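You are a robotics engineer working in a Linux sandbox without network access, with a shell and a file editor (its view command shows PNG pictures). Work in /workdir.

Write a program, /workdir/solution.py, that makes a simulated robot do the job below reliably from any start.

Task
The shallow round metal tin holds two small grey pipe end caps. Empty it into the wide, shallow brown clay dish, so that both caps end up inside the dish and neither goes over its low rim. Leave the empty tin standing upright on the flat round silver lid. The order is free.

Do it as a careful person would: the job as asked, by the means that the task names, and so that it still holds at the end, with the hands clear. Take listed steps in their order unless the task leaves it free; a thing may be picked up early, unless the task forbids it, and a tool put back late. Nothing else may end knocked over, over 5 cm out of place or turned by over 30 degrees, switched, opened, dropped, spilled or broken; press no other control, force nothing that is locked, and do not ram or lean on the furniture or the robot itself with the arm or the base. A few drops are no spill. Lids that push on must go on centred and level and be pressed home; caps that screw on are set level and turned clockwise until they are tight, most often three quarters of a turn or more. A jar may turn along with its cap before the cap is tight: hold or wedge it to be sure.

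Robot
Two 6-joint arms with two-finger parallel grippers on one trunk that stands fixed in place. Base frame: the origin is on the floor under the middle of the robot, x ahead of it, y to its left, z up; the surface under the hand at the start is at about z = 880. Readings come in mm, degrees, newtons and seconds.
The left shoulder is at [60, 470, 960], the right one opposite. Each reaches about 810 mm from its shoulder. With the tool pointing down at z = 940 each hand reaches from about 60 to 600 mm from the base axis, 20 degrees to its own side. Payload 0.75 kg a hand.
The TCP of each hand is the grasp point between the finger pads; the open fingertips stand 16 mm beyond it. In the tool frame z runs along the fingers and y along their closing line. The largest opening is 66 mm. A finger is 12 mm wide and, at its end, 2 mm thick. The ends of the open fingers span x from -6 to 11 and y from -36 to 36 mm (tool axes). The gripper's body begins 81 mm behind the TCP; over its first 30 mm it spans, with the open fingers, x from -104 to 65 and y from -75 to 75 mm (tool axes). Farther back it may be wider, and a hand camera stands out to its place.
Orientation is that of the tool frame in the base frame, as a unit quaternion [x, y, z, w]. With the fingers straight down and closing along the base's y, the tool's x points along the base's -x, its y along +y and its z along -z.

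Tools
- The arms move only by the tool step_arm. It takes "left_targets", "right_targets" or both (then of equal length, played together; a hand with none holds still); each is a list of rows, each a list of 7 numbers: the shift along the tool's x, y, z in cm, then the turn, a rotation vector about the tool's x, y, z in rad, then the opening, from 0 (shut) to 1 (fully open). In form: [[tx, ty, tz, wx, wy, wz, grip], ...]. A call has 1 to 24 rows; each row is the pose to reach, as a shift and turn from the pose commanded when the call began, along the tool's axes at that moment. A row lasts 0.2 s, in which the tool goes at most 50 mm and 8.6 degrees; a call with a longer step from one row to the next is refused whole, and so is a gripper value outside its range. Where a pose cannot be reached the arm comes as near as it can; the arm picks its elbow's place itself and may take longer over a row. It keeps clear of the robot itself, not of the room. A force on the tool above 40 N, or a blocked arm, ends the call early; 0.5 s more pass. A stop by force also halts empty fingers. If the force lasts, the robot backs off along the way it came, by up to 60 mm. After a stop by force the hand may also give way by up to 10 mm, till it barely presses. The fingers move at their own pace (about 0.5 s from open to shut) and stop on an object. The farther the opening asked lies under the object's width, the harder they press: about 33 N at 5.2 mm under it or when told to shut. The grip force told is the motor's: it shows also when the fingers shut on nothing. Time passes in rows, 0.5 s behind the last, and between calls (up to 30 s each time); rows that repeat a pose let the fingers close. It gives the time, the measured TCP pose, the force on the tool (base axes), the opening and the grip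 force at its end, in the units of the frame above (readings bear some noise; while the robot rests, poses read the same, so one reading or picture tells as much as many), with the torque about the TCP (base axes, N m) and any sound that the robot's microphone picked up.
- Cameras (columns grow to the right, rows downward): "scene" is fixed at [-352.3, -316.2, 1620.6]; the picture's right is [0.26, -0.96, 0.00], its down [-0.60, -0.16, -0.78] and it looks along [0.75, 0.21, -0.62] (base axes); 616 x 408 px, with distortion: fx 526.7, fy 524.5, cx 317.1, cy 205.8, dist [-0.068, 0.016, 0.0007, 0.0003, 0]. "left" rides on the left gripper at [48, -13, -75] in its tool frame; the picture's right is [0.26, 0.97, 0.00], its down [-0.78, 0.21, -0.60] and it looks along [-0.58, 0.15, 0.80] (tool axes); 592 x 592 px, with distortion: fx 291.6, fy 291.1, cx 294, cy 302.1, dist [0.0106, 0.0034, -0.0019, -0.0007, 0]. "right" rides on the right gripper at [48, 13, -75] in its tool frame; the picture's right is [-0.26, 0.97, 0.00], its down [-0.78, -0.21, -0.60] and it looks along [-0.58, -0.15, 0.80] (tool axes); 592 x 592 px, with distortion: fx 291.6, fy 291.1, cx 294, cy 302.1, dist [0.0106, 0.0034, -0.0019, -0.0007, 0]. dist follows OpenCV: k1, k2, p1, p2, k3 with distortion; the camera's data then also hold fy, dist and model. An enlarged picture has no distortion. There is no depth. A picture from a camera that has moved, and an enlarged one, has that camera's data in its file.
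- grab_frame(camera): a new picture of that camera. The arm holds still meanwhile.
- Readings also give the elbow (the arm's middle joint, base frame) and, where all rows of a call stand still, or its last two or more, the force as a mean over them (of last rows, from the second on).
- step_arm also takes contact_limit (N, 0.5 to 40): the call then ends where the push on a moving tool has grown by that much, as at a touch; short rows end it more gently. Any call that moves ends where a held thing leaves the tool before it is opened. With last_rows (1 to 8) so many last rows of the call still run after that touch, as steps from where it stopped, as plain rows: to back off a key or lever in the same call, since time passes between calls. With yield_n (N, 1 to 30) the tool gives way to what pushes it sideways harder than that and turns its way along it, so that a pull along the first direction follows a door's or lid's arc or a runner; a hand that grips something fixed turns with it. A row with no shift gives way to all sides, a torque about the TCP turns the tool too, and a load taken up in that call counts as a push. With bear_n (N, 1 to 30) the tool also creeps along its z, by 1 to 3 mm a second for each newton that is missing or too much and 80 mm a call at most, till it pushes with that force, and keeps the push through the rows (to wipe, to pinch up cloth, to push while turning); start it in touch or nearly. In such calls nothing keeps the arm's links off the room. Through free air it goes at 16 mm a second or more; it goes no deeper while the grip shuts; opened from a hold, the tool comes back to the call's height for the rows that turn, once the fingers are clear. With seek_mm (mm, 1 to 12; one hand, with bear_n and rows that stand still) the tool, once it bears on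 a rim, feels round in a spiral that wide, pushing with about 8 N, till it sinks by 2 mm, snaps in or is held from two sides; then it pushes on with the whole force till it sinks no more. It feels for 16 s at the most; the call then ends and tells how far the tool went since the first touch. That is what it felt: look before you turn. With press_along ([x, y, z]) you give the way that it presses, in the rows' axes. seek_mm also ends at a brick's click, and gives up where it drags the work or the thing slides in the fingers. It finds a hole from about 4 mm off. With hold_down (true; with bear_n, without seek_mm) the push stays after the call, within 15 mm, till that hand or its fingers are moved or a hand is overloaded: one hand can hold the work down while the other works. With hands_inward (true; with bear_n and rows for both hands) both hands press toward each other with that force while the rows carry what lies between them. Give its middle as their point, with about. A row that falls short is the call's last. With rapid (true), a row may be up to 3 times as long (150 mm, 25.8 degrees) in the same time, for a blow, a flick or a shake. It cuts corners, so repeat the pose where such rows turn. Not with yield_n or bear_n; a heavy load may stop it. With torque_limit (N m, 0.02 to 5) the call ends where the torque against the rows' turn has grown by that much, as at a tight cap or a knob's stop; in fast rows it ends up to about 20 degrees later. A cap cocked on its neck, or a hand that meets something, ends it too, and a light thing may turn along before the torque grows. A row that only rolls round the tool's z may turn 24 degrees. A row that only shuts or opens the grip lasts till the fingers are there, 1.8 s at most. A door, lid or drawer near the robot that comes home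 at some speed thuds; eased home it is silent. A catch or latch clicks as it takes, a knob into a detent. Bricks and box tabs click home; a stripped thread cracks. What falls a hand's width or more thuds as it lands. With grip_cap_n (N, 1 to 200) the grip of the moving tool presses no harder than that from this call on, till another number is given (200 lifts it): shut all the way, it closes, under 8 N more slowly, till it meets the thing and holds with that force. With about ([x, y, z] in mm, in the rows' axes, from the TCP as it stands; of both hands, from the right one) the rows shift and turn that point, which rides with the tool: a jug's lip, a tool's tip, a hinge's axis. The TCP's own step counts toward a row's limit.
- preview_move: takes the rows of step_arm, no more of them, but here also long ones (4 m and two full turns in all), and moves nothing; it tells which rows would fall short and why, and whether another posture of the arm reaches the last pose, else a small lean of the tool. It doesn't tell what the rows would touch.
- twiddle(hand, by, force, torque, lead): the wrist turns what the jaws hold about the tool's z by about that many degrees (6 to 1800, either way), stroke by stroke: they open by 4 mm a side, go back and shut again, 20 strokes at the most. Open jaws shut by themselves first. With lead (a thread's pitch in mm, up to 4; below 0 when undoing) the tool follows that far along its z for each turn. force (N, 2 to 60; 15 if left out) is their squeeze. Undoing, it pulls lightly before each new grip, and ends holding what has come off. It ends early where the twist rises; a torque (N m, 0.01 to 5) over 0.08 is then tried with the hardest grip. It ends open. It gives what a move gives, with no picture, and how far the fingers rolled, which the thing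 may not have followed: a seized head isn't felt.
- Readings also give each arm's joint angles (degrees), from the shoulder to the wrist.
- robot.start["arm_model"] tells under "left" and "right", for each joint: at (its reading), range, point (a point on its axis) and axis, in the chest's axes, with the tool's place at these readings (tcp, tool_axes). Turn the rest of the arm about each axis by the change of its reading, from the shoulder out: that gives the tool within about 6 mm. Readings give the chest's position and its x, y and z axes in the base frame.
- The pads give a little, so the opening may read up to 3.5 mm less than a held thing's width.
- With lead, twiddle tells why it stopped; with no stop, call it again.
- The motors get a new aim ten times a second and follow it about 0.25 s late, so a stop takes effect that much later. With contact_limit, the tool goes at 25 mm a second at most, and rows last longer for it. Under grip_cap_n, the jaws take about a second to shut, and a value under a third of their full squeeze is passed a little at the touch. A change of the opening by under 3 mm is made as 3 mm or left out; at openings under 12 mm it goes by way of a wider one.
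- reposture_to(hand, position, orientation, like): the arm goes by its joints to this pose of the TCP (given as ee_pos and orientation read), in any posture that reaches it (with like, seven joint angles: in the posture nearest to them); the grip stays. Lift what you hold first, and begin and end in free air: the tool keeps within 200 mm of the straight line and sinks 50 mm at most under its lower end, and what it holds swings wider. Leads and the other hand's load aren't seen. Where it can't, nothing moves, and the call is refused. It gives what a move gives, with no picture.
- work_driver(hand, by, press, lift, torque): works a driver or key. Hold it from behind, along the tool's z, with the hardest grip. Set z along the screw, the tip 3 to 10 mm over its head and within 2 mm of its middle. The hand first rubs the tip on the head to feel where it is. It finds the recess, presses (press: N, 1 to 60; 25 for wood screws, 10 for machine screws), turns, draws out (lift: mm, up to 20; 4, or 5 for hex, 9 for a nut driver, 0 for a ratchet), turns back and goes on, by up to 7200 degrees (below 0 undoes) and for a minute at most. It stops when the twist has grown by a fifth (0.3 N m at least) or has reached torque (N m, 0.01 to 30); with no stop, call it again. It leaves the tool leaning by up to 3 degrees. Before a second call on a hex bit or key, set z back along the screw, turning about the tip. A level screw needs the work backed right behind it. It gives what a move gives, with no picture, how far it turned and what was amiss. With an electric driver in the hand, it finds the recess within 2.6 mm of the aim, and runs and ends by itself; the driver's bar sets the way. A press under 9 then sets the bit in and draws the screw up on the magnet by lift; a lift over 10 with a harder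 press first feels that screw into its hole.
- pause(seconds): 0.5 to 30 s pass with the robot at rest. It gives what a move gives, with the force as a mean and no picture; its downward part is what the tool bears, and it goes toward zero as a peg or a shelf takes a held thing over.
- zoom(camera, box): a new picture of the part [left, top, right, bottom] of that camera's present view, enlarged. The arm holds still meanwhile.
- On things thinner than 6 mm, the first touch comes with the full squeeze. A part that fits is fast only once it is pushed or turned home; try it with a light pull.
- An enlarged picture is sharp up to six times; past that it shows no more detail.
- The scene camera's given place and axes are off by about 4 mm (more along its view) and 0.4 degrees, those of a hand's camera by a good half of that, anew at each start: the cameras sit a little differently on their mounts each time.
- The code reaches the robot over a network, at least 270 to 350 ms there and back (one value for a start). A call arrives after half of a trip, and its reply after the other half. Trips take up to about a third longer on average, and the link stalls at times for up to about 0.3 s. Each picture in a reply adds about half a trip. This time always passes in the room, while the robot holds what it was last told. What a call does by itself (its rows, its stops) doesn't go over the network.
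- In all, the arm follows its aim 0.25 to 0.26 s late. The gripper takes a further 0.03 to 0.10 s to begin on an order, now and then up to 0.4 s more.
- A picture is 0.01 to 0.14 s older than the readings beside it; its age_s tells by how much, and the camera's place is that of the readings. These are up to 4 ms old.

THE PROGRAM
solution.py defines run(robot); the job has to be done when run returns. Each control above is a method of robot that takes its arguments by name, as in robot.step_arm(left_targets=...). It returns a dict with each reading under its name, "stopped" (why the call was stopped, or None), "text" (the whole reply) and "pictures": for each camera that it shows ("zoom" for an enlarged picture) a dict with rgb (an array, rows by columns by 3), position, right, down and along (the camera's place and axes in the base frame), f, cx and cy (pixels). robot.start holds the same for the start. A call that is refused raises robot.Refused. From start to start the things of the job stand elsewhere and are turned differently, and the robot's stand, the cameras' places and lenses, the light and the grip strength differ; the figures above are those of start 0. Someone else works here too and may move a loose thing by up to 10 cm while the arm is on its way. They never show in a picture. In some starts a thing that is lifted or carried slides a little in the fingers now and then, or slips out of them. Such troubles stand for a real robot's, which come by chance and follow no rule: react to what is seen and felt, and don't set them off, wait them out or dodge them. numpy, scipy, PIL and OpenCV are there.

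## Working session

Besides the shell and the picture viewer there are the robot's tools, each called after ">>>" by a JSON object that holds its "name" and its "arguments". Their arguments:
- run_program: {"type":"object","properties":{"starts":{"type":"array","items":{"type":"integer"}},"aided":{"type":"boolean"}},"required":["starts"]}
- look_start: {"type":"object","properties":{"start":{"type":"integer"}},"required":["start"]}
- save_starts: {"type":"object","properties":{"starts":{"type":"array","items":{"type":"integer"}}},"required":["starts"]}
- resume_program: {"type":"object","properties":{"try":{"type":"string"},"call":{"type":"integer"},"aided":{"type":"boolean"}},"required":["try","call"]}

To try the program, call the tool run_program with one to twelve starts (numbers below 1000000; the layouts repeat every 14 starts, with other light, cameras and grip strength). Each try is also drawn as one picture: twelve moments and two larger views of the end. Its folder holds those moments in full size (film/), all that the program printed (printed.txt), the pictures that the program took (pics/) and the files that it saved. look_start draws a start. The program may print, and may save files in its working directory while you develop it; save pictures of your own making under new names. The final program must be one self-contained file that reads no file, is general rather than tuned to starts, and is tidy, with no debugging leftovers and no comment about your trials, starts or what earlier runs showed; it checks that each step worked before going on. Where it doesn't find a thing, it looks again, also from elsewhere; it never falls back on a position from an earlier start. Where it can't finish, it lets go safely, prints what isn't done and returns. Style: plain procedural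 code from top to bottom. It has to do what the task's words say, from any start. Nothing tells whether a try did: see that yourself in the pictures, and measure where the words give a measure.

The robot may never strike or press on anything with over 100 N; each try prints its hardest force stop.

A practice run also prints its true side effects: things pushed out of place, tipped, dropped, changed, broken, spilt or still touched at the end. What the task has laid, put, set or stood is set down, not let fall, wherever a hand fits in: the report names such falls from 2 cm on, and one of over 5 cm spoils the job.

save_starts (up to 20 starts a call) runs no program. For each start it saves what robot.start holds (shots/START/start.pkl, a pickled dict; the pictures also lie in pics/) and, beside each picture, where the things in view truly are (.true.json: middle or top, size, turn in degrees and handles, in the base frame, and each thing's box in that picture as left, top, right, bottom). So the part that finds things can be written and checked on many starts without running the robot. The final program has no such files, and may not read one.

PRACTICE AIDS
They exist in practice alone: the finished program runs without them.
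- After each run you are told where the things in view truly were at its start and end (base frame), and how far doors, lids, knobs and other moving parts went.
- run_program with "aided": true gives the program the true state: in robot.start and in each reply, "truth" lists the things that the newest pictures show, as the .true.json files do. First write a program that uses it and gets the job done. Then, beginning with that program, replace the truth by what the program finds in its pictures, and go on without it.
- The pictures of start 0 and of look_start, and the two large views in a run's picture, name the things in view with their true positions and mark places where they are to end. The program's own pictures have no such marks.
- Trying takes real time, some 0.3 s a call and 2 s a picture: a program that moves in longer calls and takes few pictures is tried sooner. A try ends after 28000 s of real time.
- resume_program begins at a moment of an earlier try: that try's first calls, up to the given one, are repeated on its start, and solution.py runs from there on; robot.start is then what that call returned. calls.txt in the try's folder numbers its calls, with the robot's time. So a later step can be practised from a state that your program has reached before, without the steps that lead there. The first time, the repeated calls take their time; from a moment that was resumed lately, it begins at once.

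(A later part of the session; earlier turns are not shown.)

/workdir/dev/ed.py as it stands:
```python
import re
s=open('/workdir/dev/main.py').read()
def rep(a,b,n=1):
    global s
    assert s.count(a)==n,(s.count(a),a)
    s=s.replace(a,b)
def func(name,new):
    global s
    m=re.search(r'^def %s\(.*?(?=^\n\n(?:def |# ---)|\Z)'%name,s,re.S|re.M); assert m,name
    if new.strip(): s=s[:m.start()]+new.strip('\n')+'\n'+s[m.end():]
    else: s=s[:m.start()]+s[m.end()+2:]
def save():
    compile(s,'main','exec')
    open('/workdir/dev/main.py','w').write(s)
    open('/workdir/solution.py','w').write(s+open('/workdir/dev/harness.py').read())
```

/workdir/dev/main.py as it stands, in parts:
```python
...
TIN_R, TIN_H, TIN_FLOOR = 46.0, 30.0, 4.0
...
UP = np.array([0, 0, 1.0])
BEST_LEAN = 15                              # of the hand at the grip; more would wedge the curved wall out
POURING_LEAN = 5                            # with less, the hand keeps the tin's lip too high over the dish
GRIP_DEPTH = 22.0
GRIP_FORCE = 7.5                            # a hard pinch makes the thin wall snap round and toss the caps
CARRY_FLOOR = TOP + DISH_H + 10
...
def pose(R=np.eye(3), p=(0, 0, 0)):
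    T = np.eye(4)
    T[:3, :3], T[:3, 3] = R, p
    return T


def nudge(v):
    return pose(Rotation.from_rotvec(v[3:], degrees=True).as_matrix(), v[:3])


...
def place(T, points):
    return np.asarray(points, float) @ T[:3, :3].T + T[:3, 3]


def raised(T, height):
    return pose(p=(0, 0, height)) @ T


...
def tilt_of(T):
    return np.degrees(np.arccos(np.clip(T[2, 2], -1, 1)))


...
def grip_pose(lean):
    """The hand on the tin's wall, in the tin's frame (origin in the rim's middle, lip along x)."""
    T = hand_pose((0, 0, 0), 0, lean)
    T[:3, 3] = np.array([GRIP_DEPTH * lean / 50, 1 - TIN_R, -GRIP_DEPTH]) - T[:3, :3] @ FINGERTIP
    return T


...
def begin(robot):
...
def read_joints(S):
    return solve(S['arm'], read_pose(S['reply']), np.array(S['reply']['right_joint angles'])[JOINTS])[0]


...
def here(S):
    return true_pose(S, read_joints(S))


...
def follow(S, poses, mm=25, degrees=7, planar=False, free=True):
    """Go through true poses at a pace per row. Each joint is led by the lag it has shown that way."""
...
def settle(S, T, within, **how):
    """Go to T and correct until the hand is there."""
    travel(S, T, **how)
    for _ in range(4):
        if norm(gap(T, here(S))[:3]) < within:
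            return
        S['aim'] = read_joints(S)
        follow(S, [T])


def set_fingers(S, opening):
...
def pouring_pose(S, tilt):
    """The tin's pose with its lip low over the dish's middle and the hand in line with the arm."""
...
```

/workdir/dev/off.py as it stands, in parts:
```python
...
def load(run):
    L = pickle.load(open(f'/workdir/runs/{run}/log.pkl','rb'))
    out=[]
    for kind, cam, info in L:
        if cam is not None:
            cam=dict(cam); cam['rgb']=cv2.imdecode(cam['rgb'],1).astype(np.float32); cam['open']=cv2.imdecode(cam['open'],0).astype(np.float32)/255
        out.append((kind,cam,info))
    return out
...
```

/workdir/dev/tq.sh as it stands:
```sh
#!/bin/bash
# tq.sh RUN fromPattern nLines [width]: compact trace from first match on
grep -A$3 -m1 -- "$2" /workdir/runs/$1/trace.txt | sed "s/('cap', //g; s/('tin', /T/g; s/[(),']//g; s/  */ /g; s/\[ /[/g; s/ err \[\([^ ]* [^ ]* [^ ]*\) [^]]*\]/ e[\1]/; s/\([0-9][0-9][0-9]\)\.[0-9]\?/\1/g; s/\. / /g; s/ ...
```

```bash
cd /workdir; dev/tq.sh 030_start63 "== set_down" 22 135 | grep -v "^=="; echo ---; dev/tq.sh 030_start38 "== grip_tin" 62 135 | grep -v "^== seek"; grep -A12 -E "^#(5[0-4]) " runs/030_start63/texts.txt | grep -E "^#|right_(ee_pos|ft_force|opening|finger)" | cut -c1-100
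```

```text
 move c39 t81 [451 -89.6 952] e[0.2 0.7 -4.3] op 2.7 Fz -6.5
 move c40 t83 [452 -90.1 932] e[1.6 0.2 1.3] op 2.7 Fz 6.2
 look #18 True [[464 -304 895] 90 [414 -296 893] 180 T[447 -41.0 927] 2]
 rim [0.22 0.49] mid [445 -45.1 924] tilt 2.8 [T[447 -41.0 926] 2]
 held [2.7 -0.1 0.9 2.9 -3.5 0.1]
 move c43 t87 [453 -91.7 920] e[1.2 -1.2 -0.5] op 2.7 Fz 5.5
 move c44 t88 [452 -90.7 917] e[0.1 -0.2 -0] op 2.7 Fz 4.2
 move c45 t90 [452 -90.5 914] e[0.6 0.1 0.4] op 2.7 Fz 6.1
 move c46 t91 [452 -90 911] e[0.6 0.6 0.7] op 2.7 Fz 5.8
 move c47 t92 [451 -90.9 908] e[-0.1 -0.3 0.4] op 2.7 Fz 6.2
 move c48 t94 [451 -90.5 905] e[0 0.1 0.9] op 2.9 Fz 7.5
 move c49 t95 [452 -90.6 904] e[0.9 -0.1 2.5] op 3.1 Fz 10.2
 move c50 t96 [453 -90.1 903] e[1.4 0.4 4.3] op 3.1 Fz 13.1
 move c51 t97 [453 -90 903] e[-0.1 0.1 -2.1] op 3.1 Fz 4.0
 move c53 t102 [451 -88.9 975] e[-2.2 1.6 -8.3] op 26.0 Fz -9.6
 stance -3 lean 37
 move c54 t104 [405 -62 1034] e[-0.3 -1.4 -0.9] op 66.0 Fz 3.0
 look #21 True [[464 -304 895] 90 [414 -296 893] 180 T[445 -31.0 899] 0]
 rim [0.78 0.47] mid [445 -36.6 897] tilt 0.9 [T[445 -31.0 899] 0]
---
== grip_tin t 22.9
 stance -49 lean 15
 move c14 t27 [421 -204 971] e[2 -1 -1] op 50.0 Fz -2.1
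 look #6 True [[460 -150 893] 0 [460 -190 893] 0 T[460 -170 895] 0]
 find tin 1 [453 -174 910 ] 1.48 next 0.25 moved 0 [T[460 -170 895] 0]
 move c16 t30 [419 -203 930] e[0.6 -1 1.4] op 18.0 Fz 6.1
 look #7 True [[460 -150 893] 0 [460 -190 893] 0 T[460 -170 895] 0]
 find tin 1 [453 -173 910 ] 1.44 next 0.26 moved 1 [T[460 -170 895] 0]
 move c18 t33 [419 -200 903] e[0.7 1.4 0.9] op 18.0 Fz 5.5
 move c19 t35 [418 -200 902] e[0.4 1.3 0.4] op 18.0 Fz 6.1
 !! call 21 step_arm stopped in row 5 right hand: the held thing left the tool; the commanded pose is now the measured one {stopped in 
 SETBACK in grip_tin the arm stopped in row 5 right hand: the held thing left the tool; the commanded pose is now the measured one
== recover t 39.3
 move c23 t43 [414 -203 989] e[-2.5 -0.8 -0.7] op 26.0 Fz -9.5
== take_stock t 43.2
 stance -13 lean 37
 move c24 t46 [404 -182 1032] e[-2.9 -0.2 -2.8] op 66.0 Fz 3.4
 look #9 True [[470 -148 893] 0 [461 -192 893] 0 T[461 -175 895] 0]
 rim [0.84 0.88] mid [455 -180 894] tilt 1.3 [T[461 -175 895] 0]
 rim [0.84 0.88] mid [455 -180 895] tilt 1.7 [T[461 -175 895] 0]
 rim [0.79 0.85] mid [455 -181 897] tilt 4.5 [T[461 -175 895] 0]
 find_fallen_tin True
 find lid 1 [447 -52.4 884 ] 0.44 next 0.11 NONE [lid [452 -45.0 882] 0]
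 stance -29 lean 37
 move c27 t54 [410 -309 1037] e[1.9 2.7 1.7] op 66.0 Fz 4.1
 look #12 True [[470 -148 893] 0 [461 -192 893] 0 T[461 -175 895] 0]
 find dish 1 [453 -314 917 ] 1.61 next 0.18 moved 1 [dish [460 -310 898] 0]
 caps_in_dish 0
 find lid 1 [446 -49.2 884 ] 1.71 next 0.15 moved 0 [lid [452 -45.0 882] 0]
 take_stock 2 False False
== grip_tin t 53.6
 stance -99 lean 15
 move c30 t60 [409 -171 979] e[-1.9 0 7.3] op 51.1 Fz -4.5
 move c31 t61 [410 -172 972] e[-0.8 -1 0] op 51.1 Fz 2.1
 look #15 True [[470 -148 893] 0 [461 -192 893] 0 T[461 -175 895] 0]
 find tin 1 [455 -179 909] 1.60 next 0.22 moved 0 [T[461 -175 895] 0]
 move c33 t64 [411 -171 927] e[-0.6 -0.3 -2] op 30.1 Fz 5.7
 look #16 True [[470 -148 893] 0 [461 -192 893] 0 T[461 -175 895] 0]
 find tin 1 [455 -179 909] 1.48 next 0.31 moved 0 [T[461 -175 895] 0]
 move c35 t68 [412 -171 902] e[0.7 -0.4 0.8] op 18.1 Fz 5.9
 move c36 t69 [412 -171 902] e[0.7 -0.5 0.4] op 18.1 Fz 5.6
 move c38 t73 [412 -170 939] e[1.1 0.9 -3] op 2.6 Fz -9.5
== pour t 73.2
 look #17 True [[471 -148 930] 1 [462 -191 931] 1 T[462 -175 932] 1]
 rim [0.25 0.66] mid [456 -179 931] tilt 1.0 [T[462 -175 933] 1]
 held [0.6 -1.2 -0.3 -0.4 -0.8 -0 ]
 find dish 2 [454 -314 917 ] 1.48 next 0.32 moved 1 [dish [460 -310 898] 0]
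 move c41 t78 [412 -172 951] e[0.1 -0.6 0.7] op 2.2 Fz -7.0
 move c42 t81 [472 -241 967] e[-1.1 -1.1 -0.1] op 2.3 Fz 1.9
 look #19 True [[473 -269 946] 82 [476 -287 942] 160 T[503 -275 955] 20]
 rim [0.32 0.64] mid [496 -279 954] tilt 19.6 [T[502 -275 955] 20]
 held [0.5 -0.1 -6.8 0 -6.5 0 ]
 find dish 2 [455 -313 917 ] 1.15 next 0.22 moved 2 [dish [460 -310 898] 0]
 move c45 t87 [438 -256 963] e[0.9 2.1 1.7] op 2.4 Fz 9.0
 move c46 t91 [413 -271 1017] e[0.8 -0.1 1.8] op 2.4 Fz -9.5
 move c48 t97 [468 -241 961] e[-1.4 -1 -1.7] op 2.4 Fz -4.6
 move c49 t98 [469 -240 972] e[-0.5 -0.2 -3.4] op 2.4 Fz -11.5
 look #21 True [[410 -314 895] 90 [438 -330 893] 0 T[501 -273 961] 30]
 rim [0.32 0.59] mid [495 -277 959] tilt 30.2 [T[501 -273 961] 30]
 held [0.7 -0.1 -6.8 0.3 -5.7 0 ]
== stand_on_lid t 98.3
#50 step_arm rows 2: clock: 95.9
right_ee_pos: [456.9, -89.9, 902.8]
right_ft_force: [10.5, 10.6, 13.1]
#51 step_arm rows 2: clock: 97.2
right_ee_pos: [456.8, -89.8, 902.7]
right_ft_force: [11.2, 11.4, 4.0]
#52 step_arm rows 4: clock: 99.1
right_ee_pos: [457.3, -90.3, 903.4]
right_ft_force: [4.6, 4.0, 0.8]
#53 step_arm rows 9: clock: 101.8
right_ee_pos: [455.6, -88.8, 975.1]
right_ft_force: [-4.0, -5.9, -9.6]
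#54 step_arm rows 6: clock: 104.2
right_ee_pos: [411.9, -62.2, 1036.0]
right_ft_force: [12.7, 19.6, 3.0]
```

```bash
cd /workdir && cat > /tmp/e.py <<'EOF'
exec(open('/workdir/dev/ed.py').read())
rep("""    S['aim'] = read_joints(S)
    follow(S, [raised(here(S), 2)], free=False)     # a finger that presses on the tin drags it along as it opens
    S['set down'] = True
""", """    bottom = here(S)
    for ease in (1, 3, 5, 7):               # a fingertip that rests on the tin's floor would drag it when opening
        follow(S, [raised(bottom, ease)], free=False)
        if here(S)[2, 3] > bottom[2, 3] + 1.2:
            break
    S['set down'] = True
""")
save()
EOF
python3 /tmp/e.py; ls shots | head -30 | tr '\n' ' '; cat > dev/p1.py <<'EOF'
exec(open('/workdir/dev/off.py').read())
class R: start=pickle.load(open(sorted(glob.glob('/workdir/shots/*/start.pkl'))[0],'rb'))
S=begin(R); S['at']['dish']=np.array([460,-310,917.])
pinch = pose(p=(0, -TIN_R, -GRIP_DEPTH / 2))
def held(lean,rx,ry,dz): return inv(grip_pose(lean))@pinch@nudge(np.array([0,0,dz,rx,ry,0.]))@inv(pinch)
if __name__=='__main__':
  for rx,dz in ((0,0),(3,0),(-3,0),(0,-7),(0,3)):
    for ry in (5,0,-3,-6,-9,-12):
        S['held']=held(15,rx,ry,dz)
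        print('rx',rx,'dz',dz,'lean %2.0f'%(180-tilt_of(S['held'])),[int(place(pouring_pose(S,t),[TIN_R,0,0])[2]-886) for t in (85,95,100,105,110,115,120,126)])
EOF
python3 dev/p1.py
```

```text
0 1 10 11 12 13 2 3 4 5 6 7 8 9 rx 0 dz 0 lean 20 [28, 28, 28, 28, 28, 37, 46, 67]
rx 0 dz 0 lean 15 [28, 28, 28, 28, 37, 46, 61, 85]
rx 0 dz 0 lean 12 [28, 28, 28, 32, 41, 52, 73, 97]
rx 0 dz 0 lean  9 [28, 28, 29, 38, 46, 64, 83, 107]
rx 0 dz 0 lean  6 [28, 28, 35, 43, 55, 80, 95, 118]
rx 0 dz 0 lean  3 [28, 32, 40, 47, 79, 86, 106, 127]
rx 3 dz 0 lean 20 [28, 28, 28, 28, 28, 37, 46, 67]
rx 3 dz 0 lean 15 [28, 28, 28, 28, 37, 46, 61, 86]
rx 3 dz 0 lean 12 [28, 28, 28, 32, 41, 52, 80, 97]
rx 3 dz 0 lean  9 [28, 28, 29, 38, 46, 77, 85, 109]
rx 3 dz 0 lean  7 [28, 28, 35, 43, 76, 83, 95, 117]
rx 3 dz 0 lean  4 [32, 58, 67, 74, 80, 88, 106, 128]
rx -3 dz 0 lean 20 [28, 28, 28, 28, 28, 37, 46, 67]
rx -3 dz 0 lean 15 [28, 28, 28, 28, 37, 44, 61, 86]
rx -3 dz 0 lean 12 [28, 28, 28, 32, 41, 52, 73, 97]
rx -3 dz 0 lean  9 [28, 28, 29, 38, 46, 64, 85, 107]
rx -3 dz 0 lean  7 [28, 28, 34, 43, 56, 76, 95, 118]
rx -3 dz 0 lean  4 [28, 32, 40, 47, 74, 88, 106, 128]
rx 0 dz -7 lean 20 [28, 28, 28, 28, 29, 40, 49, 70]
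rx 0 dz -7 lean 15 [28, 28, 28, 29, 38, 49, 64, 89]
rx 0 dz -7 lean 12 [28, 28, 28, 35, 44, 55, 76, 101]
rx 0 dz -7 lean  9 [28, 28, 31, 40, 49, 67, 88, 112]
rx 0 dz -7 lean  6 [28, 28, 37, 46, 58, 79, 100, 122]
rx 0 dz -7 lean  3 [28, 34, 43, 50, 70, 91, 110, 133]
rx 0 dz 3 lean 20 [28, 28, 28, 28, 28, 37, 44, 65]
rx 0 dz 3 lean 15 [28, 28, 28, 28, 35, 44, 59, 83]
rx 0 dz 3 lean 12 [28, 28, 28, 32, 40, 50, 76, 95]
rx 0 dz 3 lean  9 [28, 28, 29, 37, 44, 74, 82, 106]
rx 0 dz 3 lean  6 [28, 28, 34, 41, 73, 80, 92, 115]
rx 0 dz 3 lean  3 [28, 31, 64, 71, 77, 85, 104, 125]
```

```bash
cd /workdir && cat > /tmp/e.py <<'EOF'
exec(open('/workdir/dev/ed.py').read())
rep("POURING_LEAN = 5 ", "POURING_LEAN = 8 ")
rep("# a hard pinch makes the thin wall snap round and toss the caps", "# a gentle pinch, as the wall is thin")
rep("# of the hand at the grip; more would wedge the curved wall out", "# of the hand from upright, at the grip")
save()
EOF
python3 /tmp/e.py; awk 'length>120' dev/main.py; python3 -m pyflakes dev/main.py 2>&1 | head; grep -n "#" dev/main.py | grep -v -- "-----" | cut -c1-125
```

```text
python3.13: No module named pyflakes
13:TOP = 880.0                                 # height of the counter
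19:SURE = {'dish': 0.3, 'tin': 0.5, 'lid': 0.45}   # the least likeness that counts as found
20:AREA = (180, -680), (760, 160)              # the counter within the right arm's reach
23:FINGERTIP = np.array([4.0, 0, 16])          # in the tool's frame
25:BEST_LEAN = 15                              # of the hand from upright, at the grip
26:POURING_LEAN = 8                            # with less, the hand keeps the tin's lip too high over the dish
28:GRIP_FORCE = 7.5                            # a gentle pinch, as the wall is thin
116:    limits[2, 0] = 28                       # the elbow never straightens
117:    limits[5] *= 0.95                       # and the wrist stays off its stops
520:    least *= np.interp(blur(rgb.mean(2), 3), [160, 210, 245], [1, 1.8, 5])     # glare washes it out
597:    score *= 1 + ramp(norm(G - last, axis=-1), 10, 5) * (name in S['at'])      # a glimpse will do at the known place
617:            lifts = [raised(best[1], h) for h in (0, 13, 26)]       # what was found may be a raised tin's floor
930:    for ease in (1, 3, 5, 7):               # a fingertip that rests on the tin's floor would drag it when opening
```

>>> {"name": "run_program", "arguments": {"starts": [63,58,55], "aided": true}}

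```text
start 63: the program ran to its end; ended at 124 s after 66 calls; force stops 0; side effects: none; picture: runs/031_start63/film.png
truly, at the start (base frame, mm): pipe end cap middle [460.0, -150.0, 893.0], turned -90.0 degrees; clay dish middle [460.0, -310.0, 898.0], turned -90.0 degrees; pipe end cap middle [460.0, -190.0, 893.0], turned -90.0 degrees; pad tin middle [460.0, -170.0, 895.0], turned -90.0 degrees; tin lid middle [448.0, -40.0, 882.0], turned -91.0 degrees; motor oil can middle [455.0, -515.0, 1047.0], turned -94.0 degrees; forty millimetre deck screw middle [318.0, -361.0, 883.0], turned -60.0 degrees; forty millimetre deck screw middle [366.0, -343.0, 883.0], turned -20.0 degrees; tap spout middle [632.0, 569.0, 976.0], turned to -40.0 degrees (shut -60.0, open 60.0); tap lever middle [726.0, 472.0, 998.0], turned to -0.0 degrees (shut 0.0, open 30.0); sprinkler base middle [640.0, -393.0, 931.0], turned -90.0 degrees; coffee maker stop button middle [671.0, -230.0, 1112.0], slid to -0.0 (shut 0.0, open 4.0); black hose middle [638.0, -345.0, 913.0]; rusty nipple middle [559.0, -204.0, 894.0], turned -102.0 degrees; brew button middle [673.0, -190.0, 1112.0], slid to -0.0 (shut 0.0, open 4.0); forty millimetre deck screw middle [312.0, -85.0, 883.0], turned -72.0 degrees
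truly, at the end (base frame, mm): pipe end cap middle [441.0, -336.0, 893.0], turned 10.0 degrees; clay dish middle [460.0, -310.0, 898.0], turned -90.0 degrees; pipe end cap middle [416.0, -292.0, 893.0], turned 79.0 degrees; pad tin middle [447.0, -40.0, 899.0], turned -38.0 degrees; forty millimetre deck screw middle [312.0, -85.0, 883.0], turned -72.0 degrees; forty millimetre deck screw middle [355.0, -80.0, 883.0], turned -5.0 degrees; forty millimetre deck screw middle [366.0, -343.0, 883.0], turned -20.0 degrees; forty millimetre deck screw middle [318.0, -361.0, 883.0], turned -60.0 degrees; duct tape middle [336.0, -7.0, 905.0], turned -90.0 degrees; tap spout middle [632.0, 569.0, 976.0], turned to -40.0 degrees (shut -60.0, open 60.0); pole clamp middle [553.0, -55.0, 1059.0], turned -90.0 degrees; rusty nipple middle [559.0, -204.0, 894.0], turned -102.0 degrees; motor oil can middle [455.0, -515.0, 1047.0], turned -94.0 degrees; tap lever middle [726.0, 472.0, 998.0], turned to -0.0 degrees (shut 0.0, open 30.0); corroded flat bar middle [621.0, -190.0, 912.0], turned -102.0 degrees; old pipe middle [614.0, -188.0, 892.0], turned -89.0 degrees
truly, parts that move: tap spout turns from -60 (shut) to 60 (open) degrees: -40 at the start, -40 to -40 on the way, -40 at the end; tap lever turns from 0 (shut) to 30 (open) degrees: -0 at the start, -0 to -0 on the way, -0 at the end; coffee maker stop button slides from 0 (shut) to 4 (open) mm: -0 at the start, -0 to -0 on the way, -0 at the end; brew button slides from 0 (shut) to 4 (open) mm: -0 at the start, -0 to -0 on the way, -0 at the end

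start 58: the program ran to its end; ended at 131 s after 73 calls; force stops 0; side effects: none; picture: runs/031_start58/film.png
truly, at the start (base frame, mm): pipe end cap middle [560.0, -150.0, 893.0], turned -90.0 degrees; clay dish middle [560.0, -310.0, 898.0], turned -90.0 degrees; pipe end cap middle [560.0, -190.0, 893.0], turned -90.0 degrees; pad tin middle [560.0, -170.0, 895.0], turned -90.0 degrees; tin lid middle [543.0, -66.0, 882.0], turned -8.0 degrees; duct tape middle [436.0, -7.0, 905.0], turned -90.0 degrees; forty millimetre deck screw middle [418.0, -361.0, 883.0], turned -60.0 degrees; forty millimetre deck screw middle [466.0, -343.0, 883.0], turned -20.0 degrees; forty millimetre deck screw middle [412.0, -85.0, 883.0], turned -72.0 degrees; forty millimetre deck screw middle [455.0, -80.0, 883.0], turned -5.0 degrees; motor oil can middle [555.0, -515.0, 1047.0], turned -94.0 degrees; drip emitter middle [596.0, 69.0, 890.0], turned -90.0 degrees; pole clamp middle [653.0, -55.0, 1059.0], turned -90.0 degrees; rusty nipple middle [659.0, -204.0, 894.0], turned -102.0 degrees; corroded flat bar middle [721.0, -190.0, 912.0], turned -102.0 degrees; coffee maker stop button middle [771.0, -230.0, 1112.0], slid to -0.0 (shut 0.0, open 4.0)
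truly, at the end (base frame, mm): pipe end cap middle [534.0, -319.0, 893.0], turned 31.0 degrees; clay dish middle [560.0, -310.0, 898.0], turned -90.0 degrees; pipe end cap middle [521.0, -284.0, 895.0], turned 33.0 degrees; pad tin middle [539.0, -66.0, 899.0], turned -40.0 degrees; tin lid middle [543.0, -66.0, 882.0], turned -8.0 degrees; forty millimetre deck screw middle [412.0, -85.0, 883.0], turned -72.0 degrees; forty millimetre deck screw middle [418.0, -361.0, 883.0], turned -60.0 degrees; forty millimetre deck screw middle [455.0, -80.0, 883.0], turned -5.0 degrees; forty millimetre deck screw middle [466.0, -343.0, 883.0], turned -20.0 degrees; duct tape middle [436.0, -7.0, 905.0], turned -90.0 degrees; pole clamp middle [653.0, -55.0, 1059.0], turned -90.0 degrees; motor oil can middle [555.0, -515.0, 1047.0], turned -94.0 degrees; rusty nipple middle [659.0, -204.0, 894.0], turned -102.0 degrees
truly, parts that move: coffee maker stop button slides from 0 (shut) to 4 (open) mm: -0 at the start, -0 to -0 on the way, -0 at the end; brew button slides from 0 (shut) to 4 (open) mm: -0 at the start, -0 to -0 on the way, -0 at the end

start 55: the program ran to its end; ended at 123 s after 63 calls; force stops 0; side effects: none; picture: runs/031_start55/film.png
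truly, at the start (base frame, mm): pipe end cap middle [460.0, -150.0, 893.0], turned -90.0 degrees; clay dish middle [460.0, -310.0, 898.0], turned -90.0 degrees; pipe end cap middle [460.0, -190.0, 893.0], turned -90.0 degrees; pad tin middle [460.0, -170.0, 895.0], turned -90.0 degrees; tin lid middle [441.0, -42.0, 882.0], turned 87.0 degrees; duct tape middle [336.0, -7.0, 905.0], turned -90.0 degrees; forty millimetre deck screw middle [312.0, -85.0, 883.0], turned -72.0 degrees; forty millimetre deck screw middle [355.0, -80.0, 883.0], turned -5.0 degrees; pole clamp middle [553.0, -55.0, 1059.0], turned -90.0 degrees; drip emitter middle [496.0, 69.0, 890.0], turned -90.0 degrees; forty millimetre deck screw middle [318.0, -361.0, 883.0], turned -60.0 degrees; motor oil can middle [455.0, -515.0, 1047.0], turned -94.0 degrees; forty millimetre deck screw middle [366.0, -343.0, 883.0], turned -20.0 degrees; coffee maker stop button middle [671.0, -230.0, 1112.0], slid to -0.0 (shut 0.0, open 4.0); rusty nipple middle [559.0, -204.0, 894.0], turned -102.0 degrees; brew button middle [673.0, -190.0, 1112.0], slid to -0.0 (shut 0.0, open 4.0)
truly, at the end (base frame, mm): pipe end cap middle [431.0, -300.0, 893.0], turned -9.0 degrees; clay dish middle [460.0, -310.0, 898.0], turned -90.0 degrees; pipe end cap middle [435.0, -323.0, 893.0], turned 36.0 degrees; pad tin middle [444.0, -41.0, 899.0], turned 24.0 degrees; tin lid middle [441.0, -42.0, 882.0], turned 87.0 degrees; forty millimetre deck screw middle [312.0, -85.0, 883.0], turned -72.0 degrees; forty millimetre deck screw middle [355.0, -80.0, 883.0], turned -5.0 degrees; forty millimetre deck screw middle [366.0, -343.0, 883.0], turned -20.0 degrees; forty millimetre deck screw middle [318.0, -361.0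, 883.0], turned -60.0 degrees; duct tape middle [336.0, -7.0, 905.0], turned -90.0 degrees; pole clamp middle [553.0, -55.0, 1059.0], turned -90.0 degrees; rusty nipple middle [559.0, -204.0, 894.0], turned -102.0 degrees; motor oil can middle [455.0, -515.0, 1047.0], turned -94.0 degrees; corroded flat bar middle [621.0, -190.0, 912.0], turned -102.0 degrees; old pipe middle [614.0, -188.0, 892.0], turned -89.0 degrees; corroded pipe middle [641.0, -195.0, 891.0], turned -89.0 degrees
truly, parts that move: coffee maker stop button slides from 0 (shut) to 4 (open) mm: -0 at the start, -0 to -0 on the way, -0 at the end; brew button slides from 0 (shut) to 4 (open) mm: -0 at the start, -0 to -0 on the way, -0 at the end; tap spout turns from -60 (shut) to 60 (open) degrees: -40 at the start, -40 to -40 on the way, -40 at the end; coffee pad drawer slides from 0 (shut) to 95 (open) mm: 0 at the start, 0 to 0 on the way, 0 at the end
```

```bash
cd /workdir && cp dev/main.py dev/main_032.py && cp dev/main.py solution.py; grep -c "truth\|open(" solution.py
```

```text
0
```

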